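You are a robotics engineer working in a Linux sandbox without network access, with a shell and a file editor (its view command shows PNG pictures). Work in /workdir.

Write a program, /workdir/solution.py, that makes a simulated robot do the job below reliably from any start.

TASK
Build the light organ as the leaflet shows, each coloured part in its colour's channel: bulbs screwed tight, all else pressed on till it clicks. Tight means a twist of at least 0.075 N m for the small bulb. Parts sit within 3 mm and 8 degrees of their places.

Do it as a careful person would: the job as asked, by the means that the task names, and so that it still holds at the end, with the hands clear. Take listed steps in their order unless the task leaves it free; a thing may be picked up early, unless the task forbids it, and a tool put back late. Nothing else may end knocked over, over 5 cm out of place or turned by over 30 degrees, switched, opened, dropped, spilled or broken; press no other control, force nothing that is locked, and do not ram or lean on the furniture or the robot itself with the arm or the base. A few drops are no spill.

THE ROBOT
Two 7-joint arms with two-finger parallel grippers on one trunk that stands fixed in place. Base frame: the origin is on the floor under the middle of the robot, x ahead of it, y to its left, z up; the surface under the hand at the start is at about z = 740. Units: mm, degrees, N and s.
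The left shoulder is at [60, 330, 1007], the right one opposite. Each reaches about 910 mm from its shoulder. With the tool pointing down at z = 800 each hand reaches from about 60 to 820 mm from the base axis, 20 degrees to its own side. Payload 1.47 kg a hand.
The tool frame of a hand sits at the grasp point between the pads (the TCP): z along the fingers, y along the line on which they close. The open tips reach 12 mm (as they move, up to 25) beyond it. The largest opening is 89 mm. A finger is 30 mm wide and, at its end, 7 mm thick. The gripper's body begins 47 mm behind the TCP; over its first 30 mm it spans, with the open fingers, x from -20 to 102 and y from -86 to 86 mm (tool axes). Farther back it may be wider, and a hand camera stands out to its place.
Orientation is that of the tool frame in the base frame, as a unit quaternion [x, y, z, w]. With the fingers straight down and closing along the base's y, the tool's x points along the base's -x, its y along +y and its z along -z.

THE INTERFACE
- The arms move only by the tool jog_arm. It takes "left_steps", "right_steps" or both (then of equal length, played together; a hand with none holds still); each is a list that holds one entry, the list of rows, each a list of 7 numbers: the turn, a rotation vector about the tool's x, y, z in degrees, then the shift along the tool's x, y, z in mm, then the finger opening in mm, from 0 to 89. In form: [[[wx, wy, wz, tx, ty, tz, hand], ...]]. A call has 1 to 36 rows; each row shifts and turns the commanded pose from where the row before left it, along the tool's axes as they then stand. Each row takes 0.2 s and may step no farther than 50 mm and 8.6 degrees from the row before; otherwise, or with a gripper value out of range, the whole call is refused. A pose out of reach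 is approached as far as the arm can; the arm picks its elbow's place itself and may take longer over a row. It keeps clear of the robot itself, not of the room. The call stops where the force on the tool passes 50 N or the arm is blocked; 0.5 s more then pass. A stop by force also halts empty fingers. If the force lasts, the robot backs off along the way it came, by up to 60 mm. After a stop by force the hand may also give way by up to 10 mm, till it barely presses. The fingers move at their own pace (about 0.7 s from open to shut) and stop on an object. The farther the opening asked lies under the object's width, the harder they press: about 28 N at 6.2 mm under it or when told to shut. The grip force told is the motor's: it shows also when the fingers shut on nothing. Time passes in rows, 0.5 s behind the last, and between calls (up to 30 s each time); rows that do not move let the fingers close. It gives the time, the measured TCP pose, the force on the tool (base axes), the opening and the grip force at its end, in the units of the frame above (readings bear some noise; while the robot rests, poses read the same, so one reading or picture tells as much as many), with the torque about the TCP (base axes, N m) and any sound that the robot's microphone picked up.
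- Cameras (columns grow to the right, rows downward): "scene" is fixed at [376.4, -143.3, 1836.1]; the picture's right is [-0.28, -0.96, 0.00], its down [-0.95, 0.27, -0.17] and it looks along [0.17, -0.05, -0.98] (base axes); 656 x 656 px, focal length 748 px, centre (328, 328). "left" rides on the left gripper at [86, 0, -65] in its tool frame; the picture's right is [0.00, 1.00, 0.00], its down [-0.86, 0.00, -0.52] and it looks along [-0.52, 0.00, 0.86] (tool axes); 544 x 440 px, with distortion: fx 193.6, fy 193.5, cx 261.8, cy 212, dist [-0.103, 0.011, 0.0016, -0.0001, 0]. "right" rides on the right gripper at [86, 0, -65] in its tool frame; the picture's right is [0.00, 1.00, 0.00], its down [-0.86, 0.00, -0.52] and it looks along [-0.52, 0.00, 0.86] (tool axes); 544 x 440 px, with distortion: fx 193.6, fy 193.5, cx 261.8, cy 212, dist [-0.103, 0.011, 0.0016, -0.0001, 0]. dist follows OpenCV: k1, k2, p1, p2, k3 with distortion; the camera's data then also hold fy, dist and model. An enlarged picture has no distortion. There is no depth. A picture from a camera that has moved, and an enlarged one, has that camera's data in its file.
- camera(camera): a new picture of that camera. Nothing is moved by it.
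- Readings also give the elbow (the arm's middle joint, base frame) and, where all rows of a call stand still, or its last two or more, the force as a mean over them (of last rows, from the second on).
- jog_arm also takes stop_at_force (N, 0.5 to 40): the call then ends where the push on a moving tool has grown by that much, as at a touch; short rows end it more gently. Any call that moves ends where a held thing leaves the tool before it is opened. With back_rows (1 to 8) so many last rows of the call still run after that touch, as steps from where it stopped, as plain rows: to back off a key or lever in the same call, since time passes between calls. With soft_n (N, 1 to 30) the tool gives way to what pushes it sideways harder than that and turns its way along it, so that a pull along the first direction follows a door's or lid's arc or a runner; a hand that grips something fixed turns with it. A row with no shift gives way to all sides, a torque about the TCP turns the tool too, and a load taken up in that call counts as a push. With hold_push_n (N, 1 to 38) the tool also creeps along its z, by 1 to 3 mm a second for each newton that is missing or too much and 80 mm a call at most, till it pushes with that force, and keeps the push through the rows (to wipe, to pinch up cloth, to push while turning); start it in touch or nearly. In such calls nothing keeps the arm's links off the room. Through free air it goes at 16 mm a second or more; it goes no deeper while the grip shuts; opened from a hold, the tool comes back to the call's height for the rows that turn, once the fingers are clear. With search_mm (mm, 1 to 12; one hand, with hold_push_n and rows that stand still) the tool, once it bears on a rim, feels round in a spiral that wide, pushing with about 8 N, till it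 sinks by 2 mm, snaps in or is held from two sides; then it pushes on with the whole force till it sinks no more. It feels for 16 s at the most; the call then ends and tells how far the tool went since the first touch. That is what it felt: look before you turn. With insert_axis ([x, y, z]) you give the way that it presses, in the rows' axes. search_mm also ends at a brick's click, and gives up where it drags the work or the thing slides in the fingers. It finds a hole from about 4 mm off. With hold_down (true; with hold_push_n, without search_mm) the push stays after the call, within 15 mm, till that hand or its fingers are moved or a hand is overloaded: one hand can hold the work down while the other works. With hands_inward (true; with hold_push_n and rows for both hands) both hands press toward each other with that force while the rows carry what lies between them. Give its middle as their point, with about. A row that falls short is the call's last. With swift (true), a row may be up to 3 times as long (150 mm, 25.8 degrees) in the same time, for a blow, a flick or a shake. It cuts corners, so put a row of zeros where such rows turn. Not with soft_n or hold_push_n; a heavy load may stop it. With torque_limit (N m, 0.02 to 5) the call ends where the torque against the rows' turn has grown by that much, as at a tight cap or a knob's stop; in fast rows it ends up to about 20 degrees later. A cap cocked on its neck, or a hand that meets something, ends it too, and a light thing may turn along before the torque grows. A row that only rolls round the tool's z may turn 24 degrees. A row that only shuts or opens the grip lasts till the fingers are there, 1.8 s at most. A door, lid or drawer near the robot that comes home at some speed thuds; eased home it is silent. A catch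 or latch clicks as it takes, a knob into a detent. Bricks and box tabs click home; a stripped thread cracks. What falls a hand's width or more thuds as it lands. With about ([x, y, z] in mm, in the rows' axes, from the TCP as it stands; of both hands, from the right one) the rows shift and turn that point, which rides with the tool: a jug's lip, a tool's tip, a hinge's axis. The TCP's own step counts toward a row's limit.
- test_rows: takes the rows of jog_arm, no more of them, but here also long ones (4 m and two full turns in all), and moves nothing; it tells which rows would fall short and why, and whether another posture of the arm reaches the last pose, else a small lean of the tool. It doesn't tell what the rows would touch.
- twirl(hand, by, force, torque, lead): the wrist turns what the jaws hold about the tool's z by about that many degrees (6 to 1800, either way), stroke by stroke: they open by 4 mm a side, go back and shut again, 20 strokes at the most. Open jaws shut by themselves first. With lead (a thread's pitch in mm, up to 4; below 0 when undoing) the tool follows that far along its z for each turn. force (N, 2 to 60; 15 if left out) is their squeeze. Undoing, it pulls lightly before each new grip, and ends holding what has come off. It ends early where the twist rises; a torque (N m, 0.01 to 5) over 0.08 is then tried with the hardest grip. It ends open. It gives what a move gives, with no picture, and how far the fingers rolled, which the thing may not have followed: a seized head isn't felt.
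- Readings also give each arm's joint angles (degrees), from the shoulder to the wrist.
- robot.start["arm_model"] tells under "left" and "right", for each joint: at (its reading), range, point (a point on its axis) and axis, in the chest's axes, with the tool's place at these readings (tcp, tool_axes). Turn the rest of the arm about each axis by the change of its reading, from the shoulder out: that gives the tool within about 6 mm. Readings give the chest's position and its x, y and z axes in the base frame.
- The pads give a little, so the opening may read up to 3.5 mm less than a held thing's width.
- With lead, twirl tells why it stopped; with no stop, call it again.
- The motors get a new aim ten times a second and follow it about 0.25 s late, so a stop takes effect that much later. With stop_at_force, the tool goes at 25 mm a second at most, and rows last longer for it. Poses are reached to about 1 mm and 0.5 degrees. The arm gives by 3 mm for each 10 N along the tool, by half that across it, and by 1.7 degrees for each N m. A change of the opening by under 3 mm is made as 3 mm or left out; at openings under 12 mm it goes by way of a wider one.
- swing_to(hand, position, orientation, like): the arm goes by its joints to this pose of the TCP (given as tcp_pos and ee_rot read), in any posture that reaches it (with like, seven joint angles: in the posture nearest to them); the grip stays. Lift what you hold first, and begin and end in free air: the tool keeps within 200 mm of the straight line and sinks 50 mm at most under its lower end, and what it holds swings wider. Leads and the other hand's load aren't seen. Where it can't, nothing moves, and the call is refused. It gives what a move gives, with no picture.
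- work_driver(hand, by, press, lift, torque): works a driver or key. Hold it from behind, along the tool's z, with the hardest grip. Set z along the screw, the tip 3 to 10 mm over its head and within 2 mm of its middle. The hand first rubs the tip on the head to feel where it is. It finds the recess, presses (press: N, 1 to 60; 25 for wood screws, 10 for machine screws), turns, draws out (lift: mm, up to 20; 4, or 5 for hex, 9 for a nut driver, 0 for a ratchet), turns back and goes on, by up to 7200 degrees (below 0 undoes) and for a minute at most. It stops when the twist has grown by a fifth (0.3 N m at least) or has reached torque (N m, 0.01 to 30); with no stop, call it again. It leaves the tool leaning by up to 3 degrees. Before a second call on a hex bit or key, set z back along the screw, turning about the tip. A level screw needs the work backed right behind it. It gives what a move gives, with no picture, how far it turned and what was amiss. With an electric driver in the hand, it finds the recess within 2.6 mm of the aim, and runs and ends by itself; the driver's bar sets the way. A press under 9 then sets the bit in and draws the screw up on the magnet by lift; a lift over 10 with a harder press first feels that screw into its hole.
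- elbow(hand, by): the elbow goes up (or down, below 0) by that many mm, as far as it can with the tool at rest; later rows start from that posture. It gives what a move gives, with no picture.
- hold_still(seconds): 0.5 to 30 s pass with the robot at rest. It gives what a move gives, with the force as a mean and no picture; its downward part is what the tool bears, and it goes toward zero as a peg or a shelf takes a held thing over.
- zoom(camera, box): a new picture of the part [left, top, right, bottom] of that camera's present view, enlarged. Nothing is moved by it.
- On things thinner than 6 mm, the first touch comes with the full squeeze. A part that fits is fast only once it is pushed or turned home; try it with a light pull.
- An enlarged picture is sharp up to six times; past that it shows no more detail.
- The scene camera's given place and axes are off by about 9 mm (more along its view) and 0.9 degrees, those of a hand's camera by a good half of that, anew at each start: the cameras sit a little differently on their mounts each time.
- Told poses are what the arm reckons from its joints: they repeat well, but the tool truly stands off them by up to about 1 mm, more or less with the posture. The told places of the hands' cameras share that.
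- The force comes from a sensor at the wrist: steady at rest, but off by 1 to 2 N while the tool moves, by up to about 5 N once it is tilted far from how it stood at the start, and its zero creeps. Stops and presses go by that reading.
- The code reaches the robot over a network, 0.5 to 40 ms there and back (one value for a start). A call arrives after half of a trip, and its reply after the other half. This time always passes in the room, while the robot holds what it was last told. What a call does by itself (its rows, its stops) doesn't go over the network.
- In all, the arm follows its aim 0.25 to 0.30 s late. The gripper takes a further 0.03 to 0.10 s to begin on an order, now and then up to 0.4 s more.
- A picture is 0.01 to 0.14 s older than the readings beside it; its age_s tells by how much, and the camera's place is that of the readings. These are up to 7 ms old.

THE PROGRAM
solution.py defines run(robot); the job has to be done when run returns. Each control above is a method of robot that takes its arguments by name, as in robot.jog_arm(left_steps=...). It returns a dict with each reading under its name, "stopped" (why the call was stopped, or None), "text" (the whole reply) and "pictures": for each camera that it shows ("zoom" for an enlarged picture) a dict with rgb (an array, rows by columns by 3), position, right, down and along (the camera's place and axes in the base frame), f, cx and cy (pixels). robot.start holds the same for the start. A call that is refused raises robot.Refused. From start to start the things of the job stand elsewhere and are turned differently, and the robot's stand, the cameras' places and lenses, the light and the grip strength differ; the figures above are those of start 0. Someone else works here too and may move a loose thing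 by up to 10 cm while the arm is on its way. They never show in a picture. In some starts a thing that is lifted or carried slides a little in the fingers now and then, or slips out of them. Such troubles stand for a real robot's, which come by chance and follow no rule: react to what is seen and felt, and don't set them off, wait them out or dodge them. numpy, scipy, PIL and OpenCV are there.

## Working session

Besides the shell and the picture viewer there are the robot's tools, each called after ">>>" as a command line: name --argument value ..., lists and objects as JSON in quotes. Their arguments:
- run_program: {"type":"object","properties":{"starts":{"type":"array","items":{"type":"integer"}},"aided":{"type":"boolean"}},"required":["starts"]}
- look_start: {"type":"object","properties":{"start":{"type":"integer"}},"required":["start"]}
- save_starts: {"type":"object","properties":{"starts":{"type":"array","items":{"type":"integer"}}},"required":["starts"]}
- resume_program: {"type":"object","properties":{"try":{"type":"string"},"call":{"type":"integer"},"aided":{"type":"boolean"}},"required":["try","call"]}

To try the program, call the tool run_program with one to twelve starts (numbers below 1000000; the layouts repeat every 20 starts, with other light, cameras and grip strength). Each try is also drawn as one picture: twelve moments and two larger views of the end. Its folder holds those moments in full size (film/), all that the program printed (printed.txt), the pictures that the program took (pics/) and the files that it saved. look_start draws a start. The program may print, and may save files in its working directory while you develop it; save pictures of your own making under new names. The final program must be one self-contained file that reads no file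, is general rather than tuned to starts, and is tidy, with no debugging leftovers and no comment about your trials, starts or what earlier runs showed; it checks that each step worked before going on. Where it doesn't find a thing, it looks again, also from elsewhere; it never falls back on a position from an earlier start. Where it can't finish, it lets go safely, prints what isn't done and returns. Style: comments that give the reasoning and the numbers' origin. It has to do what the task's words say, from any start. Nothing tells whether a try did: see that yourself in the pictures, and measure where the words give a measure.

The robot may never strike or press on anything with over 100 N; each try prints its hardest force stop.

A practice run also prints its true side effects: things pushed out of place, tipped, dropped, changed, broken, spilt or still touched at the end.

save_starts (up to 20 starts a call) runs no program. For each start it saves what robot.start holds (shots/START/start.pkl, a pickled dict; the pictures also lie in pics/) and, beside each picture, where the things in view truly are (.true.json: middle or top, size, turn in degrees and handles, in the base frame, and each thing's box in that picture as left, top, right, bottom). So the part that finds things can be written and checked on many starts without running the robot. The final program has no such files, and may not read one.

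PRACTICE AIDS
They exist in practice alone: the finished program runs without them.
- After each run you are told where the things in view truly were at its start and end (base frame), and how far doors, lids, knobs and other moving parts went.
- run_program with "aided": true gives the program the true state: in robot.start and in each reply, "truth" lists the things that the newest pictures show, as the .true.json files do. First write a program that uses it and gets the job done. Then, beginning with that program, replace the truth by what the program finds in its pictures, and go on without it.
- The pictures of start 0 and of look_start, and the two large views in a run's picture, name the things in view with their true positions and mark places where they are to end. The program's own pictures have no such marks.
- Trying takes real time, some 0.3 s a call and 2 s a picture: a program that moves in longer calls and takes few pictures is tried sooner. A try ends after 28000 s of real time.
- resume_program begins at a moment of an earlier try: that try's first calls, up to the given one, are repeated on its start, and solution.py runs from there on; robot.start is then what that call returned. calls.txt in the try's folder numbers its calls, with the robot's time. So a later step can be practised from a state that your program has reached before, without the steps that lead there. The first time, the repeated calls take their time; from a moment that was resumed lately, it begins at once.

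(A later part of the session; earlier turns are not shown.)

```bash
cd /workdir && cat src/70_grips.py src/80_workplace.py
```

```text
# --------------------------------------------------------------------------
# Grips
# --------------------------------------------------------------------------

def gripper_boxes(gap):
    """The gripper as boxes in the tool frame: from its description and from pictures of it."""
    tip, half = tip_reach(gap), gap / 2
    boxes = [((-20, -52, -77), (37, 52, -47)), ((20, -20, -85), (102, 20, -47)), ((-60, -52, -250), (40, 52, -77))]
    for inner, outer, top, end in ((half, half + 7, tip - 12, tip), (half, half + 13, tip - 55, tip - 12),
                                   (half, 55 + 0.35 * gap, -77, tip - 55)):
        boxes += [((-FINGER_HALF, inner, top), (FINGER_HALF, outer, end)),
                  ((-FINGER_HALF, -outer, top), (FINGER_HALF, -inner, end))]
    return np.array(boxes, float)


def gripper_points(gap):
    """Points on the gripper's surface, closest together at the fingertips."""
    points = []
    for low, high in gripper_boxes(gap):
        spacing = 3.5 if high[2] > -30 else 10.0
        axes = [np.linspace(a, b, int((b - a) / spacing) + 2) for a, b in zip(low, high)]
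        cloud = np.stack(np.meshgrid(*axes), -1).reshape(-1, 3)
        points.append(cloud[((cloud == low) | (cloud == high)).any(1)])
    return np.vstack(points)


def behind_fingers(tool, gap):
    """A test for places that lie in front of or behind the fingers in a view."""
    boxes, into = gripper_boxes(gap)[3:] + np.array([[-1.0], [1.0]]), inv(tool)

    def hidden(view, places):
        eye, ends = apply(into, view.frame[:3, 3]), apply(into, places)
        rays = ends - eye + 1e-9
        bounds = (boxes[:, :, None] - eye) / rays
        enter, leave = bounds.min(1).max(-1), bounds.max(1).min(-1)
        return ((enter < leave) & (leave > 0)).any(0)

    return hidden


def clash(tool, gap, heights):
    """How many mm deep the gripper would reach into things, at the worst place."""
    points = apply(tool, gripper_points(gap))
    tops = BENCH.lookup(heights, points)
    return max(0.0, np.where(tops > 0, TABLE + tops + 2 - points[:, 2], TABLE - points[:, 2]).max())


def extent(part, direction):
    along = (part.points - part.centre) @ direction
    return along.min(), along.max()


class Grip:
    """A tool pose at a part, the width between the pads there, and the opening to come in with."""

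    def __init__(self, tool, width, play=5.0):
        self.tool, self.width, self.opening = tool, width, min(WIDE, width + 2 * play)


def grip_from_above(point, yaw, pitch, width, tips, play=5.0):
    """A grip whose pads have the point in their middle, with their lowest
    corners so many mm over the bench."""
    turn, lean = tool_turn(yaw, pitch), np.radians(max(abs(pitch), 0.1))
    side = -1.0 if pitch >= 0 else 1.0  # of the corner that is lowest
    height = max(point[2] - TABLE - tips, 1.0)
    near = -height * np.tan(lean)  # the pad's ends at the point's height, from that corner
    far = min(height / np.tan(lean), near + 2 * FINGER_HALF / np.cos(lean))
    corner = np.r_[point[:2], TABLE + tips] + side * level(yaw) * (near + far) / 2
    return Grip(pose(corner - turn @ [side * FINGER_HALF, 0, tip_reach(width)], turn), width, play)


def plain_grips(part, pitches):
    """Grips round the middle of a part, across either of its level axes."""
    axes = [unit(axis * [1, 1, 0]) for axis in part.pose[:3, :3].T if abs(axis[2]) < 0.7]
    tips = max(1.5, part.centre[2] - TABLE - 12)
    for pitch in pitches:
        for axis in axes:
            across = np.cross(EZ, axis)
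            low, high = extent(part, across)
            for yaw in (heading(axis), heading(-axis)):
                yield grip_from_above(part.centre + across * (low + high) / 2, yaw, pitch, high - low, tips)


# How far down from a part's top the right hand's tips reach. A fuse is held by
# its ends, just over its axis, since fingers at its sides would land on the clips.
DEPTHS = {FUSE: 4.6, RELAY: 9.5, CAP: 8.5, BULB: 27.0, CARD: 12.0, DOME: 30.0}

# The left hand's grip on a lying part: where the middle of the fingers is along
# the part's axis, and how high their tips are over the bench. Fingers that
# cross need 2 mm between them; a card or a dome is wide enough for both pairs.
LOW_GRIPS = {RELAY: (-16.5, 1.5), CAP: (-16.0, 1.5), BULB: (-24.5, 4.0), CARD: (6.0, 1.5), DOME: (-8.0, 13.0)}


def top_grips(part):
    """The right hand's grips on a part that stands as it is to be fitted."""
    sides = [(1, 0)] if part.kind is FUSE else [(0, 1), (1, 0)]
    tips = part.points[:, 2].max() - TABLE - DEPTHS[part.kind]
    return [grip_from_above(part.centre, heading(sign * part.pose[:3, along]), 0, part.kind.size[across], tips)
            for along, across in sides for sign in (1, -1)]


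def low_grips(part):
    """The left hand's grip on a lying part. It leaves the top end free, and has
    the camera on the side of the foot, out of the right hand's way."""
    top, (middle, tips) = part.pose[:3, 2], LOW_GRIPS[part.kind]
    width = 13.0 if part.kind is BULB else np.ptp(extent(part, unit(np.cross(EZ, top))))
    return [grip_from_above(part.centre + middle * top, heading(-top), 0, width, tips)]


# --------------------------------------------------------------------------
# Finding things
# --------------------------------------------------------------------------

KIT = [(FUSE, None), (RELAY, None), (BULB, None)] + [(kind, c) for kind in (CAP, CARD, DOME) for c in COLOURS]

# Out of the scene camera's view of the bench.
PARKED = {"left": pose([230, 620, 960], tool_turn(60)), "right": pose([120, -660, 960], tool_turn(-80))}


class Workplace:
    """The robot's arms and cameras, and what is known of the things on the bench."""

    def __init__(self, robot):
        self.left, self.right = self.arms = Arm(robot, "left"), Arm(robot, "right")
        self.scene = Camera(robot, "scene")
        self.cameras = {arm: Camera(robot, arm.name, arm) for arm in self.arms}
        self.board = None  # the pose of the base
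        self.fixed = None  # heights of what is no part of the kit
        self.loose = []  # the parts on the bench
        self.fitted = []  # the parts at home, in the base's frame
        self.shunned = []  # places where something only looked like a part

    def tiles(self):
        """The whole scene in nine enlarged pictures, with the arms out of the way."""
        for arm in self.arms:
            if arm.miss(PARKED[arm.name]) > 10:
                arm.swing(PARKED[arm.name])
        step = (self.scene.size[0] - 20) / 3
        return [self.scene.zoom([i * step, j * step, (i + 1) * step + 20, (j + 1) * step + 20])
                for i in range(3) for j in range(3)]

    def board_view(self, arm, roll, pitch, distance):
        """A pose from which the arm's camera sees the base, leaning out as far as it must."""
        centre = self.board[:3, 3]
        azimuth = heading(centre - arm.shoulder)
        for lean in range(0, 60, 10):
            t = viewing_pose(centre, rot(-lean * level(azimuth + 90)) @ tool_turn(azimuth + roll, pitch), distance)
            if arm.posture(t) is not None:
                return t
        return None

    def calibrate(self):
        """Finds the base, takes out the errors of the cameras' places, and maps the bench."""
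        tiles = self.tiles()
        self.board = spot_board(tiles, (280, -600), (760, 50))
        overview = self.scene.look(self.board[:3, 3], 150)
        self.board = seen = fit_board(overview, self.board, rise=10)[0]
        views, boards = [], []
        for arm, stations in ((self.right, ((-150, 12, 300), (-75, 0, 260), (0, 25, 340), (75, 0, 260), (150, 12, 300))),
                              (self.left, ((-150, 31, 330), (-60, 31, 300), (0, 31, 400), (60, 31, 300), (150, 31, 330)))):
            for station in stations:
                t = self.board_view(arm, *station)
                if t is None:
                    continue
                arm.swing(t)
                view = self.cameras[arm].look(self.board[:3, 3], 130)
                if not views:
                    self.board = spot_board([view], self.board[:2, 3] - 50, self.board[:2, 3] + 50)
                board, share = fit_board(view, self.board, (14, 6, 2.5, 1.2), rise=10)
                log('  cal', arm.name, station[0], share)  #D
                if share > 0.4:
                    views.append(view)
                    boards.append(board)
            arm.swing(PARKED[arm.name])
        self.board = calibrate(views, boards)
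        self.scene.error = inv(overview.told) @ self.board @ inv(seen) @ overview.told
        self.scene.error = fit_camera(overview, self.board)[0]
        self.loose = find_parts(tiles, BENCH, self.solids(), KIT)
        self.fixed = fixtures(tiles, self.solids() + [part.points for part in self.loose])
        log('  board', self.board[:3, 3], heading(self.board[:3, 0]))  #D

    def fitted_solids(self):
        return [apply(self.board, part.points) for part in self.fitted]

    def solids(self):
        """The base with all that is on it, as convex point sets."""
        plinth = box_corners((*BOARD_SIZE, BOARD_TOP), (0, 0, -BOARD_TOP / 2))
        return [apply(self.board, points) for points in [plinth] + FITTINGS] + self.fitted_solids()

    def heights(self, without=None):
        """How high things stand over each cell of the bench."""
        heights = self.fixed.copy()
        for points in self.solids() + [part.points for part in self.loose if part is not without]:
            np.maximum(heights, points[:, 2].max() - TABLE, out=heights, where=BENCH.cover(points, 1))
        return heights

    def survey(self):
        """Looks over the whole bench anew."""
        tiles = self.tiles()
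        board, share = fit_board(self.scene.look(self.board[:3, 3], 150), self.board, solids=self.fitted_solids())
        if share < 0.4:
            board = spot_board(tiles, self.board[:2, 3] - 130, self.board[:2, 3] + 130)
            board, share = fit_board(self.scene.look(board[:3, 3], 150), board)
        log('  survey', share, board[:3, 3] - self.board[:3, 3])  #D
        if share > 0.3:
            self.board = at_height(board, self.board[2, 3])
        self.loose = find_parts(tiles, BENCH, self.solids(), KIT)

    def candidate(self, kind, colour):
        """The loose part that is most surely of the kind wanted."""
        parts = [part for part in self.loose if part.kind is kind and part.colour == colour
                 and BENCH.lookup(self.fixed, part.centre) <= RACK_HEIGHT
                 and all(np.linalg.norm(part.centre - place) > 10 for place in self.shunned)]
        if not parts:
            raise Setback("it is nowhere to be seen")
        return max(parts, key=lambda part: part.score)

    def look_at(self, arm, part):
        """Takes the part's pose from close by."""
        view = self.cameras[arm].look(part.centre, part.kind.radius + 15)
        hidden = behind_fingers(view.tool, arm.gap)
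        fit = fit_part([view], part, (6, 4, 2, 1.5), hidden=hidden)
        piece = apply(part.pose, part.kind.pieces[0][0].mean(0))
        other = find_at(view, part.kind, part.colour, view.project(piece))
        if other.score > fit.score + 0.1:
            fit = other
        note(self, "look", [view], fit)  #D
        if fit.score < 0.4:
            raise Setback("it is not where it was")
        part.pose, part.score, part.top_known = fit.pose, fit.score, fit.top_known
        return view

    def look_at_board(self, place):
        """Takes the base's pose anew with the right hand's camera, as it slides
        easily. Tells how far that moves the place."""
        arm = self.right
        view = self.cameras[arm].look(place, 110)
        solids = self.fitted_solids() + [apply(view.tool, box_corners(high - low, (high + low) / 2))
                                         for low, high in gripper_boxes(arm.gap)[3:]]
        if arm.load is not None:
            solids.append(apply(view.tool, arm.load.points))
        board, share = fit_board(view, self.board, solids=solids)
        if share < 0.6:
            board, share = max((board, share), fit_board(view, self.board, (14, 6, 2.5, 1.2), solids), key=lambda fit: fit[1])
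        moved = apply(board @ inv(self.board), place) - place
        log('  board', share, self.board[:3, :3].T @ moved, heading(board[:3, 0]) - heading(self.board[:3, 0]))  #D
        if share < 0.3:
            raise Setback("the base is not where it was")
        self.board = at_height(board, self.board[2, 3])
        return np.linalg.norm(moved)

    def look_at_load(self, holder, viewer):
        """Where the held part is in the fingers, as it can slide and turn between the pads."""
        load = holder.load
        view = self.cameras[viewer].look(apply(holder.pose, load.centre), load.kind.radius + 15)
        tool = view.tool if viewer is holder else holder.pose
        # A hand's own camera looks between its fingers and cannot tell how far off the part is.
        spread = (0.6, 0.2, 0.6, 0.5, 1, 0.5) if viewer is holder else (3, 0.4, 3, 0.4, 5, 0.4)
        hidden = behind_fingers(tool, holder.gap)

        def fit_from(x, z, tilt):
            guess = load.at(tool @ pose(load.centre + [x, 0, z], rot(tilt * EY) @ load.pose[:3, :3]))
            fit = fit_part([view], guess, (4, 3, 2, 1.5), spread, tool[:3, :3], hidden)
            return fit.score - 0.005 * np.hypot(x, z) - 0.002 * abs(tilt), fit

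        fits = [fit_from(0, 0, 0)]
        if fits[0][0] < 0.8 and viewer is holder:
            fits += [fit_from(s, s, 0) for s in (-7, -3.5, 3.5, 7)]
        elif fits[0][0] < 0.8:
            fits += [fit_from(x, z, tilt) for x in (-6, 0, 6) for z in (-6, 0, 6, 12) for tilt in (-15, 0, 15)]
        fit = max(fits, key=lambda fit: fit[0])[1]
        note(self, "load", [view], fit)  #D
        fit = fit.at(inv(tool) @ fit.pose, fit.score)
        log('  load', holder.name[0], 'by', viewer.name[0], fit.score, fit.centre - load.centre, rotvec(fit.pose[:3, :3] @ load.pose[:3, :3].T))  #D
        return fit
```

```bash
cd /workdir && ls runs | tail; ls runs/014_start3 | head -20; cat runs/014_start3/log.txt | head -230
```

```text
010_start0
011_start0
011_start2
011_start3
012_start0
013_start0
013_start3
014_start2
014_start3
014_start4
calls.txt
film
film.png
log.txt
n0036.jpg
n0048.jpg
n0074.jpg
n0076.jpg
n0088.jpg
n0167.jpg
n0169.jpg
n0180.jpg
n0203.jpg
n0206.jpg
n0209.jpg
n0222.jpg
n0225.jpg
n0227.jpg
n0235.jpg
n0242.jpg
  cal right -150 1 @14
  cal right -75 0.95 @16
  cal right 0 0.96 @18
  cal right 75 0.92 @20
  cal right 150 1 @22
  cal left -150 0.98 @25
  cal left -60 0.89 @27
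  cal left 0 0.99 @29
  cal left 60 0.98 @31
  cal left 150 0 @33
  board [577.3 -239.8 761.8] -89.99 @34
fuse 0 t=43.7 @34
  board 0.99 [0.9 -1.1 0.1] 0.02 @44
  board 0.91 [-0.0 0.2 0.1] 0.02 @47
  load r by r 0.54 [0.6 -0.0 0.7] [-0.1 -0.0 0.2] @48
   over [0.1 -0.5] 20.92 [0.0 0.0 0.0] @52
   touch [-0.0 0.8] 16.42 [2.2 1.3 -0.6] @53
   light [-0.3 0.9] 15.52 [0.1 -0.5 6.5] @57
   press 4.42 -> 0.22 at 12.4 True [3.3 0.7 12.4] @69
fuse 1 t=103.4 @74
  board 0.98 [-0.1 -0.2 -0.1] 0.1 @84
  board 0.95 [-0.0 -0.0 -0.2] 0 @87
  load r by r 0.5 [1.2 -0.0 1.2] [-0.0 -0.0 0.0] @88
   over [-0.2 -0.3] 21.52 [0.0 0.0 0.0] @89
   touch [-0.1 0.3] 16.32 [0.8 0.3 -1.2] @90
   light [-0.1 0.4] 15.82 [-0.2 0.1 5.9] @93
   end -0.09 @93
   over [0.9 -0.9] 20.42 [0.0 0.0 0.0] @101
   touch [0.6 0.1] 16.32 [0.4 -0.2 -0.4] @102
   light [0.5 0.0] 15.82 [-0.5 0.0 6.6] @106
   end 0.9 @106
   over [-0.0 0.1] 21.32 [0.0 0.0 0.0] @114
   touch [0.1 0.0] 16.12 [0.6 0.4 -0.4] @115
   light [0.1 0.1] 15.82 [-0.3 0.0 6.9] @118
   end 6.67 @118
   over [-1.6 -0.5] 20.82 [0.0 0.0 0.0] @126
   touch [-1.5 0.0] 18.22 [-0.3 0.5 0.2] @127
   light [-1.4 -0.3] 18.12 [-1.3 0.0 7.2] @129
   end -7.45 @129
   over [0.4 -0.6] 21.02 [0.0 0.0 0.0] @134
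   touch [0.1 0.1] 15.92 [0.3 -0.4 -0.3] @135
   light [0.2 0.0] 15.82 [-0.2 -0.2 6.8] @137
   end -7.32 @137
   over [0.2 0.1] 20.42 [0.0 0.0 0.0] @145
   touch [0.0 0.2] 16.12 [-0.1 0.0 -0.4] @146
   light [0.0 0.1] 15.72 [-0.5 0.2 6.6] @149
   press 4.62 -> -0.18 at 13.7 True [-0.2 0.6 13.7] @162
fuse 2 t=213.8 @167
  board 0.98 [0.0 -0.2 -0.1] 0.02 @176
  board 0.94 [-0.3 -0.2 -0.2] -0.01 @179
  load r by r 0.53 [1.5 0.0 1.5] [-0.1 -0.0 0.1] @180
   over [0.5 0.2] 21.22 [0.0 0.0 0.0] @182
   touch [0.1 0.6] 16.12 [0.9 -0.2 -1.2] @183
   light [0.2 0.3] 15.52 [0.9 -0.5 6.0] @186
   press 4.62 -> 0.22 at 10.1 True [2.2 -0.8 10.1] @198
relay 0 t=257.7 @203
  marks [([1, 0, 0], 0.35), ([0, 0, 1], 0.11), ([0, 1, 0], 0.09)] @206
  fetch left 0 clash 0 @209
  marks [([-1, 0, 0], 0.09), ([0, 0, 1], 0.06), ([0, 1, 0], 0.16)] @222
  marks [([-1, 0, 0], 0.07), ([0, 0, 1], 0.05), ([0, -1, 0], 1.03)] @225
  load l by r 0.95 [-2.2 -0.1 0.8] [-0.0 0.8 0.0] @235
  load r by l 1 [-0.1 -0.0 -0.0] [0.0 0.3 0.0] @242
  load r by r 0.95 [1.1 -0.0 1.4] [-0.0 -0.0 0.0] @243
  board 0.9 [0.7 0.8 -0.0] 0.17 @246
  board 0.75 [0.1 0.0 0.1] 0.03 @249
  load r by r 0.95 [0.0 0.0 0.3] [-0.1 -0.1 0.1] @250
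   over [-0.3 -0.1] 19.8 [0.0 0.0 0.0] @254
   touch [-0.4 0.0] 17.3 [0.0 -0.2 0.6] @255
   light [-0.3 -0.3] 17.3 [-0.1 -0.2 6.8] @258
   search [-1.6 -1.1] 12.3 [-6.2 -2.1 8.9] @262
   held 19 True [-1.0 -1.4] 11 [0.9 2.2 2.4] @270
   press 0.42 -> 0.42 at 0.3 True [0.0 -0.4 0.3] @277
relay 1 t=394.8 @279
  marks [([0, 1, 0], 0.09), ([0, 0, 1], 0.06), ([-1, 0, 0], 0.07)] @281
  marks [([0, -1, 0], 0.12), ([0, 0, 1], 0.06), ([1, 0, 0], 1.09)] @284
  load l by r 0.93 [-1.7 -0.1 1.3] [-0.0 0.7 -0.0] @294
  load r by l 1 [0.6 -0.0 0.4] [0.0 0.7 -0.0] @301
  load r by r 0.9 [0.5 0.0 0.9] [-0.0 -0.1 0.0] @302
  board 0.95 [1.7 -1.4 0.0] 0.83 @305
  board 0.84 [0.0 -0.1 -0.1] 0.01 @308
  load r by r 0.91 [0.1 0.0 0.4] [-0.1 -0.1 0.1] @309
   over [-0.3 -0.6] 19.42 [0.0 0.0 0.0] @310
   touch [-2.2 0.3] 14.43 [1.4 2.5 -0.1] @311
   light [-2.5 0.7] 12.12 [-0.5 0.5 7.1] @315
   held 19 False [-2.7 0.8] 12.02 [-0.1 -0.6 2.6] @322
   press 1.12 -> 0.02 at 27.3 True [1.9 -0.8 27.3] @336
relay 2 t=491.5 @341
  marks [([0, 1, 0], 0.07), ([0, 0, 1], 0.07), ([-1, 0, 0], 0.06)] @343
  marks [([0, -1, 0], 0.1), ([0, 0, 1], 0.06), ([1, 0, 0], 0.9)] @348
  load l by r 0.99 [-0.3 -0.0 -0.7] [0.0 0.6 0.0] @360
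  load r by l 1 [0.6 -0.0 1.8] [0.0 -0.1 0.0] @367
  load r by r 0.92 [0.2 0.0 0.6] [-0.0 -0.1 0.0] @368
  board 1 [-0.1 -0.3 0.0] -0.02 @372
  board 0.91 [0.0 0.0 -0.1] 0.03 @375
  load r by r 0.94 [0.1 0.0 0.4] [-0.0 -0.1 0.0] @376
   over [-0.3 -0.4] 19.23 [0.0 0.0 0.0] @379
   touch [-1.2 0.1] 14.73 [0.7 1.5 1.1] @380
   light [-2.0 0.7] 11.53 [-0.5 0.8 7.6] @386
   held 20 False [-2.6 0.6] 11.73 [1.4 -1.9 0.5] @393
   press 1.42 -> -0.08 at 27.3 True [1.2 0.5 27.3] @406
fader cap 0 t=597.6 @411
  SETBACK it is out of reach @411
  survey 0.99 [0.6 0.9 -0.0] @429
fader cap 0 t=616.0 @429
  SETBACK it is out of reach @429
  survey 1 [-0.0 0.0 -0.0] @447
fader cap 0 t=634.9 @447
  SETBACK it is out of reach @447
  survey 1 [0.0 -0.0 0.0] @466
fader cap 0 t=655.4 @466
  SETBACK it is out of reach @466
  survey 1 [-0.0 0.0 -0.0] @484
fader cap 0 t=673.9 @484
  SETBACK it is out of reach @484
  survey 1 [0.0 -0.0 -0.0] @502
fader cap 1 t=691.7 @502
  fetch right 10 clash 0 @504
  marks [([-1, 1, 0], 0.11), ([-1, -1, 0], 0.13), ([0, 0, 1], 0.91)] @515
  load r by l 0.97 [1.9 0.0 -2.2] [0.0 -0.1 0.0] @525
  load r by r 0.67 [1.1 -0.0 2.0] [0.0 0.1 -0.0] @526
  board 0.47 [1.0 -1.1 -0.1] 0.03 @529
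  board 0.27 [-0.3 -0.2 -0.2] -0 @532
  SETBACK the base is not where it was @532
  survey 0.99 [1.1 1.0 0.0] @555
fader cap 1 t=781.1 @555
  marks [([-1, 1, 0], 0.12), ([-1, -1, 0], 0.14), ([0, 0, 1], 0.91)] @558
  SETBACK the fingers closed to 0.0 mm instead of 14 @567
  survey 1 [-0.0 0.0 -0.0] @586
fader cap 1 t=826.1 @586
  marks [([-1, 0, 0], 0.07), ([0, -1, 0], 0.1), ([0, 0, 1], 0.84)] @588
  load r by l 0.98 [1.6 0.0 -1.7] [0.0 0.1 -0.0] @599
  load r by r 0.82 [0.9 -0.0 1.4] [0.0 -0.2 -0.0] @600
  board 0.98 [1.1 -0.5 -0.3] -0 @603
  board 0.83 [0.2 -0.1 -0.4] 0.03 @606
  load r by r 0.65 [-0.3 0.0 0.2] [0.0 -0.2 -0.0] @607
   over [0.5 0.0] 30.19 [0.0 0.0 0.0] @610
   touch [-0.1 -0.0] 27.09 [-0.3 -0.3 0.2] @611
   light [0.5 -0.2] 26.89 [-0.5 -0.6 7.7] @614
   search [-2.6 1.1] 19.6 [-0.2 0.1 1.3] @618
   held 14 True [-2.4 0.7] 17.99 [-0.5 -0.1 2.9] @625
   press -0.08 -> -0.08 at 0 True [0.1 -0.4 0.0] @631
fader cap 2 t=907.8 @633
  marks [([0, 1, 0], 0.07), ([-1, 0, 0], 0.12), ([0, 0, 1], 1.36)] @635
  load r by l 0.97 [1.5 0.0 -1.4] [0.0 0.2 0.0] @645
  load r by r 0.88 [0.7 0.0 1.2] [0.0 0.3 -0.0] @646
  board 0.6 [-0.4 -0.6 -0.3] -0.03 @649
  board 0.27 [0.1 -0.3 -0.1] 0 @652
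  SETBACK the base is not where it was @652
  survey 0.99 [1.1 0.9 -0.0] @675
fader cap 2 t=968.5 @675
  marks [([0, 1, 0], 0.11), ([-1, 0, 0], 0.09), ([0, 0, 1], 1.2)] @677
  load r by l 0.95 [1.6 0.0 -1.8] [0.0 -0.1 0.0] @686
  load r by r 0.9 [1.1 0.0 1.5] [-0.0 -0.1 0.0] @687
  board 0.96 [0.3 -1.1 -0.1] 0.04 @690
  board 0.53 [-0.2 0.3 -0.3] -0 @693
  load r by r 0.92 [-0.2 0.0 0.3] [0.1 -0.2 -0.0] @694
   over [0.2 0.1] 30.08 [0.0 0.0 0.0] @695
   touch [1.6 0.8] 24.58 [0.4 -1.0 -0.1] @696
   light [1.7 1.0] 19.18 [-0.2 0.1 7.9] @702
   held 20 False [2.5 1.2] 19.18 [0.2 -0.1 0.6] @708
   press 1.32 -> -0.38 at 25.5 True [1.3 0.6 25.5] @719
bulb 0 t=1044.0 @724
  load l by r 0.97 [-2.4 -0.2 1.1] [-0.0 0.4 0.0] @735
  load r by l 0.73 [0.7 0.0 2.6] [-0.0 0.5 0.0] @742
  load r by r 0.49 [0.1 -0.2 0.2] [0.3 1.0 -0.0] @743
  board 0.98 [0.8 -0.1 0.0] -0.02 @746
  board 0.83 [0.1 -0.2 0.1] 0.03 @749
  load r by r 0.38 [0.1 0.1 0.1] [-0.2 0.5 0.0] @750
   over [-0.3 0.4] 49.27 [0.0 0.0 0.0] @752
   touch [-0.5 1.7] 46.06 [2.0 0.2 0.7] @753
   light [-0.5 3.1] 37.26 [0.7 -0.1 6.0] @761
   mouth [-0.5 3.1] 37.26 [0.7 -0.1 6.0] @761
   twirl 840 the twist at the wrist rose to the torque asked for None @766
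   press 0.72 -> 0.72 at 0 False [-0.5 0.0 0.8] @770
bulb 1 t=1176.9 @772
  fetch right 10 clash 0 @774
  load l by r 0.97 [-3.6 -0.2 0.8] [-0.0 0.7 0.0] @797
  load r by l 0.75 [0.2 0.0 3.5] [-0.0 0.7 -0.0] @804
  load r by r 0.5 [0.0 -0.2 0.1] [0.3 1.0 -0.0] @805
  board 0.99 [-0.2 -0.1 0.0] 0.12 @809
  board 0.74 [0.1 -0.1 0.0] 0.02 @812
  load r by r 0.48 [0.1 0.0 0.1] [0.1 0.8 -0.0] @813
   over [-0.4 -0.2] 49.79 [0.0 0.0 0.0] @817
   touch [-0.1 1.0] 46.48 [0.8 0.1 0.6] @818
   light [-0.5 2.6] 36.88 [0.8 0.3 6.0] @827
   mouth [-0.5 2.6] 36.88 [0.8 0.3 6.0] @827
   twirl 850 the twist at the wrist rose to the torque asked for None @832
   press 0.62 -> 0.62 at 0 False [-0.3 0.2 -0.1] @836
bulb 2 t=1343.0 @838
  load l by r 0.96 [-4.4 -0.2 0.6] [-0.0 0.5 0.0] @848
  load r by l 0.74 [0.0 0.0 3.7] [-0.0 0.7 -0.0] @856
  load r by r 0.51 [0.0 -0.2 0.2] [0.3 0.8 -0.0] @857
  board 1 [-0.7 0.2 -0.4] 0.08 @861
  board 0.82 [0.1 -0.3 -0.4] 0.02 @864
  load r by r 0.42 [0.5 -0.0 0.2] [-0.0 0.7 0.0] @865
   over [0.3 -0.0] 49.4 [0.0 0.0 0.0] @867
   touch [0.3 0.0] 47.2 [0.4 0.0 0.8] @868
   light [0.1 -0.6] 47.1 [0.3 -0.2 6.2] @870
   search [4.5 -1.3] 36.39 [-2.6 -1.8 2.5] @874
   mouth [4.5 -1.3] 36.39 [-2.5 -1.7 2.1] @875
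   twirl 897 the twist at the wrist rose to the torque asked for None @880
   press -0.08 -> -0.08 at 0 False [-0.5 0.4 1.0] @884
filter card 0 t=1490.6 @886
  fetch right 0 clash 0 @888
  load l by r 0.98 [0.8 0.0 0.6] [0.1 0.6 0.0] @910
  load r by l 0.89 [-1.0 0.1 -1.2] [-0.0 -0.1 0.0] @917
  load r by r 0.8 [0.2 0.1 0.5] [-0.5 -0.1 0.3] @918
  board 0.97 [3.2 1.7 -0.3] -2.1 @922
  board 0.9 [-0.1 -0.4 -0.6] 0 @926
  load r by r 0.84 [0.1 0.0 0.4] [-0.1 0.2 0.1] @927
   over [-0.4 0.2] 37.72 [0.0 0.0 0.0] @928
   touch [-1.9 1.0] 32.21 [2.3 1.8 -0.5] @929
   light [-2.0 0.8] 29.91 [-0.1 0.1 6.7] @934
   held 11 True [-2.2 1.0] 24.31 [-0.4 -0.3 2.8] @941
   press 0.42 -> 0.42 at 0 True [0.3 -0.2 0.0] @947
filter card 1 t=1589.7 @949
  fetch right 0 clash 0 @951
  load l by r 0.97 [1.1 0.0 0.9] [-0.2 0.7 -0.0] @972
  load r by l 0.89 [0.8 0.1 -2.4] [0.0 -0.1 0.0] @979
  load r by r 0.83 [0.0 0.1 0.3] [-0.5 0.2 0.1] @980
  board 0.99 [-0.1 0.2 -0.2] -0.02 @983
  board 0.87 [0.1 -0.2 -0.1] 0 @986
  load r by r 0.83 [0.1 0.0 0.4] [-0.2 0.0 0.1] @987
   over [-0.2 0.4] 37.28 [0.0 0.0 0.0] @989
   touch [-1.8 0.9] 31.39 [1.7 1.8 -0.7] @990
   light [-2.1 0.7] 29.38 [-1.2 -0.4 7.1] @995
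   held 14 True [-1.9 0.8] 23.68 [0.1 0.4 0.6] @1004
   press 0.42 -> 0.42 at 0.6 True [-0.3 -0.1 0.6] @1009
filter card 2 t=1694.1 @1011
  fetch right 0 clash 0 @1013
```

View /workdir/start0/pics/000_scene.png

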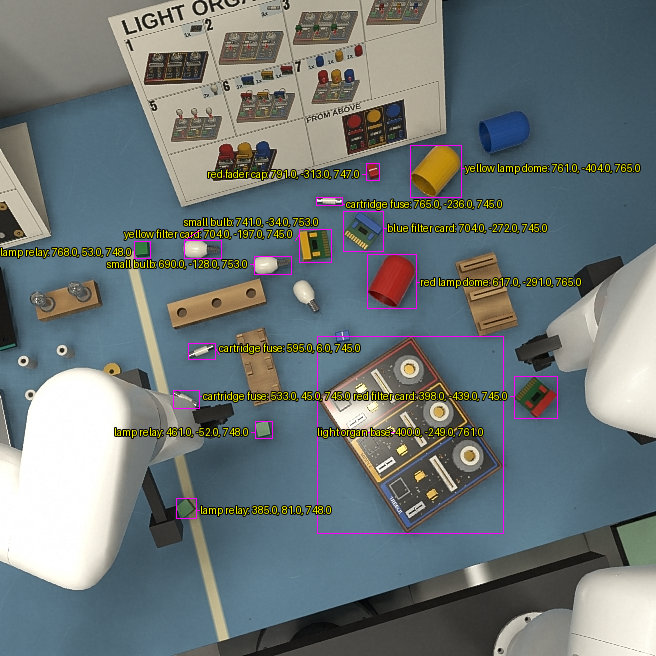

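```bash
cd /workdir && tail -n +230 runs/014_start3/log.txt; for s in 2 4; do echo "== $s"; grep -E "^[a-z]|load|light|search|SETBACK|held" runs/014_start$s/log.txt | sed -e 's/\] \[.*@/] @/' | awk '{printf "%s%s", ($0 ~ /^[a-z]/ ? "\n" : " |"), $0}' | sed -e 's/  */ /g' -e 's/ @[0-9]*//g'; done
```

```text
  fetch right 0 clash 0 @1013
  load l by r 0.98 [0.1 -0.0 0.4] [-0.1 0.4 -0.0] @1036
  load r by l 0.9 [0.2 0.0 -1.2] [0.0 0.4 -0.0] @1043
  load r by r 0.83 [0.2 -0.0 0.3] [-0.2 -0.2 0.1] @1044
  board 0.97 [0.0 0.0 -0.3] 0.01 @1047
  board 0.93 [0.1 -0.1 -0.2] -0.04 @1050
  load r by r 0.84 [0.0 -0.0 0.4] [-0.2 0.5 -0.0] @1051
   over [0.0 0.4] 37.73 [0.0 0.0 0.0] @1055
   touch [-1.6 1.1] 31.53 [2.0 1.7 -0.3] @1056
   light [-1.7 0.9] 29.53 [1.2 0.3 6.0] @1060
   held 14 True [-1.9 1.0] 22.93 [1.4 2.4 1.7] @1072
   press -0.18 -> -0.18 at 0.3 True [0.1 0.2 0.3] @1079
dome 0 t=1806.9 @1081
  fetch right 0 clash 0 @1083
  load l by r 0.8 [-2.8 -0.6 0.3] [0.0 -0.9 0.0] @1102
  load r by l 0.98 [1.2 0.1 2.0] [0.0 -0.1 0.0] @1109
  load r by r 0.74 [-0.3 -0.2 0.2] [1.0 0.6 0.1] @1110
  board 1 [0.0 -0.5 -0.4] -0.02 @1113
  board 0.41 [-0.2 -0.1 -0.4] -0.01 @1116
  load r by r 0.76 [0.1 -0.1 0.4] [-0.4 0.2 -0.0] @1117
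   over [0.3 0.1] 41.93 [0.0 0.0 0.0] @1120
   touch [0.2 -0.0] 35.03 [1.5 0.7 0.2] @1121
   light [-0.4 0.1] 33.93 [0.2 -0.1 6.1] @1125
   held 19 False [-0.6 2.9] 33.53 [-2.3 0.1 4.2] @1134
   press 1.02 -> -0.28 at 22.3 True [6.1 1.7 22.3] @1148
dome 1 t=1912.3 @1153
  fetch right 0 clash 0 @1155
  load l by r 0.37 [-2.2 -0.2 -0.3] [-0.0 -0.2 0.0] @1181
  load r by l 0.84 [1.0 0.1 -0.2] [-0.3 0.6 0.0] @1188
  load r by r 0.4 [-0.7 0.2 0.3] [-0.1 -0.4 0.1] @1189
  board 0.96 [0.3 0.3 -0.5] 0.02 @1193
  board 0.59 [0.0 -0.4 -0.4] 0.02 @1196
  load r by r 0.66 [0.0 0.0 0.3] [-0.1 0.5 0.0] @1197
   over [0.6 0.3] 41.65 [0.0 0.0 0.0] @1201
   touch [-0.5 1.3] 35.06 [0.9 0.6 -0.2] @1202
   light [-0.3 0.4] 33.56 [3.0 0.9 0.9] @1203
   held 20 False [-0.4 2.2] 33.25 [-0.9 0.1 3.4] @1213
   press 0.92 -> -0.18 at 20.2 True [3.2 1.1 20.2] @1226
dome 2 t=2031.8 @1231
  fetch right 0 clash 0 @1233
  load l by r 0.87 [-3.5 -0.5 1.1] [0.1 0.0 -0.0] @1253
  load r by l 0.98 [0.6 0.1 2.6] [-0.2 -0.3 0.0] @1260
  load r by r 0.81 [-0.1 -0.1 0.3] [0.6 1.0 0.1] @1261
  board 0.88 [0.1 0.2 -0.6] -0.05 @1264
  board 0.62 [-0.1 -0.3 -0.3] -0.01 @1267
  load r by r 0.74 [-0.1 -0.1 0.1] [-0.5 0.4 0.0] @1268
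   over [0.1 0.2] 42.12 [0.0 0.0 0.0] @1272
   touch [-0.5 1.5] 35.23 [2.4 1.4 -0.3] @1273
   light [-0.4 1.4] 33.22 [2.7 0.6 1.9] @1275
   held 16 True [-0.5 2.1] 31.92 [-1.1 0.2 3.1] @1282
   press -0.08 -> -0.08 at 0.4 True [-0.3 -0.6 0.4] @1289
END t=2138.5 @1302
== 2

fuse 0 t=44.5 | SETBACK the fingers met something on their way down
fuse 0 t=80.7 | SETBACK the fingers met something on their way down
fuse 0 t=114.1 | load r by r 0.4 [0.9 0.0 1.1] | light [0.6 -0.5] 18.77 [1.0 0.2 5.9] | light [-1.3 1.4] 16.17 [-0.2 0.4 6.3] | light [-0.8 1.2] 16.27 [-0.2 0.0 6.5] | light [-2.4 0.1] 18.27 [0.4 0.6 6.5] | light [-1.4 1.0] 16.37 [0.9 -0.3 5.9] | light [-2.8 0.2] 18.27 [-0.4 -0.2 6.5] | light [-1.1 0.1] 16.17 [-0.5 -0.5 5.9] | SETBACK it does not go into its seat
fuse 0 t=271.1 | load r by r 0.28 [2.0 -0.0 2.0] | light [-0.9 -0.0] 15.41 [1.3 0.1 6.0]
fuse 1 t=328.0 | load r by r 0.45 [1.6 -0.0 1.8] | light [-0.2 -0.2] 15.51 [1.1 0.0 5.9]
fuse 2 t=374.3 | load r by r 0.54 [0.7 0.0 0.8] | light [-0.7 0.9] 15.71 [0.9 0.0 6.6]
relay 0 t=424.9 | load l by r 0.94 [-3.0 -0.1 0.1] | load r by l 1 [-2.0 0.0 3.1] | load r by r 0.98 [0.9 -0.0 1.0] | load r by r 0.97 [0.2 0.0 0.2] | light [-0.6 0.4] 10.1 [1.0 0.4 4.2] | held 18 True [-0.7 0.8] 8.81 [-0.2 0.0 2.7]
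relay 1 t=533.4 | load l by r 0.96 [-0.8 -0.0 -0.3] | load r by l 1 [-1.4 0.0 3.3] | load r by r 0.98 [0.8 -0.0 0.9] | load r by r 0.98 [0.1 -0.0 0.2] | light [-0.3 0.9] 9.68 [1.1 0.2 -0.1] | held 19 False [-0.3 1.1] 9.68 [0.0 0.4 2.7]
relay 2 t=661.2 | load l by r 0.99 [-3.5 -0.1 -0.1] | load r by l 1 [-1.2 0.0 2.2] | load r by r 0.95 [0.9 -0.0 1.1] | load r by r 0.96 [0.1 -0.0 0.2] | light [-0.6 1.4] 10.12 [0.0 0.7 5.0] | held 17 True [-0.8 1.3] 8.82 [2.0 -1.2 2.3]
fader cap 0 t=780.5 | load r by l 0.96 [0.2 0.0 -0.6] | load r by r 0.92 [1.0 0.0 1.4] | load r by r 0.95 [0.0 0.0 0.3] | light [-0.8 0.8] 17.42 [2.3 1.3 2.3] | held 19 False [-0.8 1.7] 17.42 [-0.1 0.1 3.2]
fader cap 1 t=857.3 | load r by l 0.97 [-1.6 0.0 -0.4] | load r by r 0.8 [0.9 -0.0 1.3] | load r by r 0.54 [-0.1 0.0 -0.0] | light [-0.7 0.9] 17.68 [-0.5 -0.2 4.8] | held 19 False [-1.4 1.3] 17.68 [-0.5 -1.0 0.9]
fader cap 2 t=944.5 | load r by l 0.94 [0.8 0.0 0.6] | load r by r 0.92 [0.7 0.0 1.0] | load r by r 0.92 [-0.0 0.0 0.2] | light [0.2 1.5] 17.26 [2.4 1.0 1.0] | held 16 True [-0.1 1.7] 16.17 [-0.2 0.3 2.7]
bulb 0 t=1008.0 | load l by r 0.98 [-0.6 -0.0 0.3] | load r by l 0.73 [-0.0 0.0 2.8] | load r by r 0.43 [0.6 -0.3 0.5] | load r by r 0.55 [-0.4 0.0 -0.2] | light [-1.2 1.3] 35.76 [0.7 0.0 6.2]
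bulb 1 t=1149.2 | load l by r 0.98 [-3.5 -0.2 0.1] | load r by l 0.7 [-0.6 0.0 3.8] | load r by r 0.45 [0.3 -0.3 0.3] | load r by r 0.43 [-0.2 -0.1 -0.1] | light [-0.9 1.1] 35.59 [-1.8 0.0 7.3]
bulb 2 t=1317.6 | load l by r 0.97 [-1.9 -0.1 -0.0] | load r by l 0.71 [-0.4 0.0 3.1] | load r by r 0.46 [0.4 -0.3 0.4] | load r by r 0.46 [-0.4 -0.1 -0.3] | light [-0.7 1.3] 35.56 [-0.2 -0.4 6.2]
filter card 0 t=1478.4 | load l by r 0.92 [0.2 -0.0 0.6] | load r by l 0.9 [-1.0 0.0 -0.8] | load r by r 0.85 [0.9 -0.1 0.7] | load r by r 0.86 [0.2 -0.0 0.3] | light [-0.9 0.9] 29.66 [0.2 0.2 5.9] | held 20 False [-0.7 1.1] 26.46 [1.7 -0.5 2.5]
filter card 1 t=1602.0 | load l by r 0.98 [1.8 -0.0 -0.2] | load r by l 0.89 [-1.3 0.0 0.2] | load r by r 0.88 [0.8 -0.1 0.8] | load r by r 0.86 [0.1 -0.1 0.5] | light [-1.0 1.2] 28.61 [0.2 -0.9 6.0] | held 11 True [-0.9 1.2] 22.71 [-0.1 -0.1 0.6]
filter card 2 t=1702.2 | load l by r 0.99 [0.5 -0.0 0.2] | load r by l 0.89 [-0.9 0.1 -0.0] | load r by r 0.86 [0.9 -0.1 0.8] | load r by r 0.87 [0.1 -0.0 0.5] | light [-0.6 1.1] 29.26 [0.7 0.1 5.9] | held 19 False [-0.7 1.7] 26.26 [-2.0 0.9 2.7]
dome 0 t=1814.2 | load l by r 0.88 [-0.7 -0.4 -0.4] | load r by l 0.99 [0.6 0.1 2.0] | load r by r 0.73 [0.4 -0.4 0.4] | load r by r 0.73 [0.1 -0.1 0.3] | light [-0.4 0.3] 33.36 [3.0 2.3 0.7] | held 17 True [-0.9 1.4] 31.75 [-0.4 0.4 2.9]
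dome 1 t=1923.5 | load l by r 0.42 [-1.1 -0.6 0.1] | load r by l 0.89 [-0.1 0.3 2.7] | load r by r 0.35 [0.6 -0.4 0.8] | load r by r 0.65 [0.8 -0.7 0.7] | light [0.7 0.9] 33.58 [-0.1 -0.2 7.0] | held 20 False [-0.1 1.3] 32.48 [-0.6 -0.1 3.7]
dome 2 t=2044.2 | load l by r 0.9 [-2.5 -0.6 0.4] | load r by l 0.98 [-1.1 0.1 3.5] | load r by r 0.82 [0.8 -0.2 0.5] | load r by r 0.75 [0.1 -0.1 -0.1] | light [0.5 -0.7] 38.17 [-0.3 -0.2 7.1] | search [-0.3 0.6] 33.08 [-0.4 0.0 2.7] | held 14 True [-0.6 1.3] 31.47 [1.5 1.6 0.2]== 4

fuse 0 t=44.4 | load r by r 0.7 [0.5 -0.1 0.4] | light [-0.7 0.1] 15.79 [-0.3 -0.7 6.9] | light [-0.4 0.2] 16.09 [-0.2 -0.6 7.4] | light [-0.8 0.3] 15.79 [1.0 -0.5 6.7] | light [-1.3 0.5] 15.89 [0.9 -0.3 6.2] | light [-0.8 -0.2] 15.49 [-0.1 -0.3 7.3]
fuse 1 t=147.8 | load r by r 0.63 [0.3 -0.0 0.2] | light [-0.7 0.5] 15.39 [-0.3 -0.1 6.8]
fuse 2 t=190.5 | load r by r 0.59 [0.2 -0.0 0.1] | light [-0.6 -0.4] 16.39 [-1.4 -1.5 7.2] | light [0.0 0.3] 16.09 [-0.1 0.3 7.4] | light [-0.1 0.5] 15.29 [-0.3 0.3 8.0]
relay 0 t=254.6 | load l by r 0.9 [-2.3 -0.1 0.9] | load r by l 1 [-1.0 -0.0 0.9] | load r by r 0.94 [0.9 -0.0 1.1] | load r by r 0.95 [0.1 -0.0 0.3] | light [-2.5 -1.0] 11.01 [-0.6 -0.5 7.6] | held 20 False [-2.7 -1.0] 11.11 [-0.5 0.1 3.4]
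relay 1 t=383.0 | load l by r 0.93 [-1.0 -0.0 1.5] | load r by l 1 [-0.1 -0.0 0.6] | load r by r 0.96 [0.7 -0.1 0.8] | load r by r 0.96 [0.0 -0.1 0.0] | light [-1.7 -0.9] 10.99 [0.0 -0.5 7.4] | held 19 False [-1.8 -0.7] 11.09 [0.1 0.3 2.6]
relay 2 t=506.6 | load l by r 0.92 [-1.8 -0.1 1.2] | load r by l 1 [-0.0 -0.0 0.7] | load r by r 0.94 [0.6 -0.0 0.8] | load r by r 0.95 [0.1 -0.0 0.2] | light [-1.7 -1.1] 11.28 [0.0 -0.1 7.0] | held 20 False [-1.9 -0.8] 11.18 [-1.0 0.7 0.4]
fader cap 0 t=605.1 | load r by l 0.98 [1.3 0.0 -1.3] | load r by r 0.97 [0.6 0.0 1.0] | load r by r 0.98 [-0.1 0.0 0.3] | light [-0.4 -1.2] 19.29 [-0.1 -0.1 6.9] | held 16 True [-0.4 -1.7] 17.8 [0.1 0.9 0.5]
fader cap 1 t=667.0 | load r by l 0.94 [1.1 0.0 -2.5] | load r by r 0.85 [1.0 -0.0 1.5] | load r by r 0.95 [-0.1 -0.0 0.3] | light [-1.9 -0.5] 18.86 [-0.2 -0.6 6.9] | held 19 False [-1.7 -0.4] 18.96 [0.5 0.1 0.2]
fader cap 2 t=736.8 | load r by l 0.91 [0.5 0.0 0.1] | load r by r 0.93 [0.4 -0.0 0.7] | load r by r 0.94 [-0.2 -0.0 0.2] | light [-0.9 -0.6] 17.75 [0.5 0.1 6.8] | held 14 True [-1.2 -0.8] 16.65 [1.2 0.4 -2.6]
bulb 0 t=792.2 | load l by r 0.98 [-1.3 -0.1 1.7] | load r by l 0.65 [-0.1 0.0 1.8] | load r by r 0.47 [0.4 -0.4 0.3] | load r by r 0.73 [0.3 -0.3 -0.0] | light [0.0 0.3] 36.94 [-0.3 -0.7 7.1]
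bulb 1 t=944.7 | load l by r 0.97 [-4.3 -0.2 1.2] | load r by l 0.69 [-1.0 0.0 4.1] | load r by r 0.5 [0.3 -0.4 0.2] | load r by r 0.72 [0.2 -0.2 -0.1] | light [0.5 -0.0] 36.35 [0.9 -1.1 6.8]
bulb 2 t=1104.2 | load l by r 0.98 [-3.1 -0.1 1.4] | load r by l 0.69 [-0.4 0.0 2.9] | load r by r 0.5 [0.3 -0.4 0.3] | load r by r 0.72 [0.1 -0.2 -0.1] | light [-0.4 -1.3] 36.68 [1.4 0.1 6.4]
filter card 0 t=1261.0 | SETBACK the fingers closed to 24.5 mm instead of 42
filter card 0 t=1293.5 | load l by r 0.92 [-0.8 -0.0 0.9] | load r by l 0.85 [-0.2 0.0 1.5] | load r by r 0.81 [0.2 -0.2 0.1] | load r by r 0.81 [0.0 -0.1 0.3] | light [-0.4 1.0] 34.03 [-0.8 -0.6 7.5] | search [-1.5 -1.1] 28.25 [0.3 -3.7 6.7] | held 20 False [-1.6 -1.0] 28.05 [-0.1 0.4 3.2]
filter card 1 t=1437.3 | SETBACK the fingers met something on their way down
filter card 1 t=1462.3 | SETBACK the fingers met something on their way down
filter card 1 t=1491.2 | SETBACK the fingers met something on their way down
filter card 1 t=1517.7 | SETBACK the fingers met something on their way down
filter card 1 t=1546.7 | SETBACK the fingers met something on their way down
filter card 2 t=1575.5 | load l by r 0.95 [-0.0 -0.0 0.4] | load r by l 0.87 [-1.0 0.1 0.1] | load r by r 0.79 [0.7 -0.2 0.6] | load r by r 0.8 [-0.0 -0.1 0.3] | light [-0.6 -0.3] 32.88 [-0.3 -0.5 6.5] | search [0.9 0.5] 27.81 [2.6 1.7 -1.3] | held 20 False [1.0 0.4] 27.4 [0.3 0.5 0.2]
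dome 0 t=1708.6 | load l by r 0.84 [-2.2 -0.5 1.3] | load r by l 0.95 [0.5 -0.0 1.4] | load r by r 0.84 [0.2 -0.6 0.3] | load r by r 0.48 [0.2 -0.4 0.9] | light [-0.6 -1.0] 33.83 [-0.4 -0.3 7.6] | held 12 True [-1.2 -0.7] 32.63 [-0.4 0.0 0.4]
dome 1 t=1805.8 | load l by r 0.41 [-2.5 -0.9 3.9] | load r by l 0.72 [0.2 0.2 -0.7] | load r by r 0.2 [1.5 -0.3 2.3] | load r by r 0.08 [0.7 -0.4 0.4] | light [-1.2 -0.8] 34.2 [-0.2 -0.3 6.5] | held 19 False [-1.5 -1.4] 33.7 [-1.2 0.7 1.0]
dome 2 t=1919.8 | load l by r 0.82 [-1.8 -0.3 0.4] | load r by l 0.94 [0.3 0.0 1.1] | load r by r 0.84 [0.2 -0.4 0.4] | SETBACK the base is not where it was
dome 2 t=2016.9 | load r by l 0.91 [0.8 0.0 0.6] | load r by r 0.79 [0.1 -0.1 0.2] | SETBACK the base is not where it was
dome 2 t=2071.6 | load r by l 0.9 [1.1 0.0 0.2] | load r by r 0.81 [0.1 -0.3 0.4] | SETBACK the base is not where it was
dome 2 t=2127.2 | load r by l 0.9 [1.4 0.1 0.5] | load r by r 0.78 [0.1 -0.1 0.3] | load r by r 0.47 [0.1 -0.4 0.7] | light [-0.1 -0.7] 34.67 [1.7 0.5 7.1] | held 19 False [-0.7 -1.4] 34.57 [-0.4 -0.4 1.3]
```

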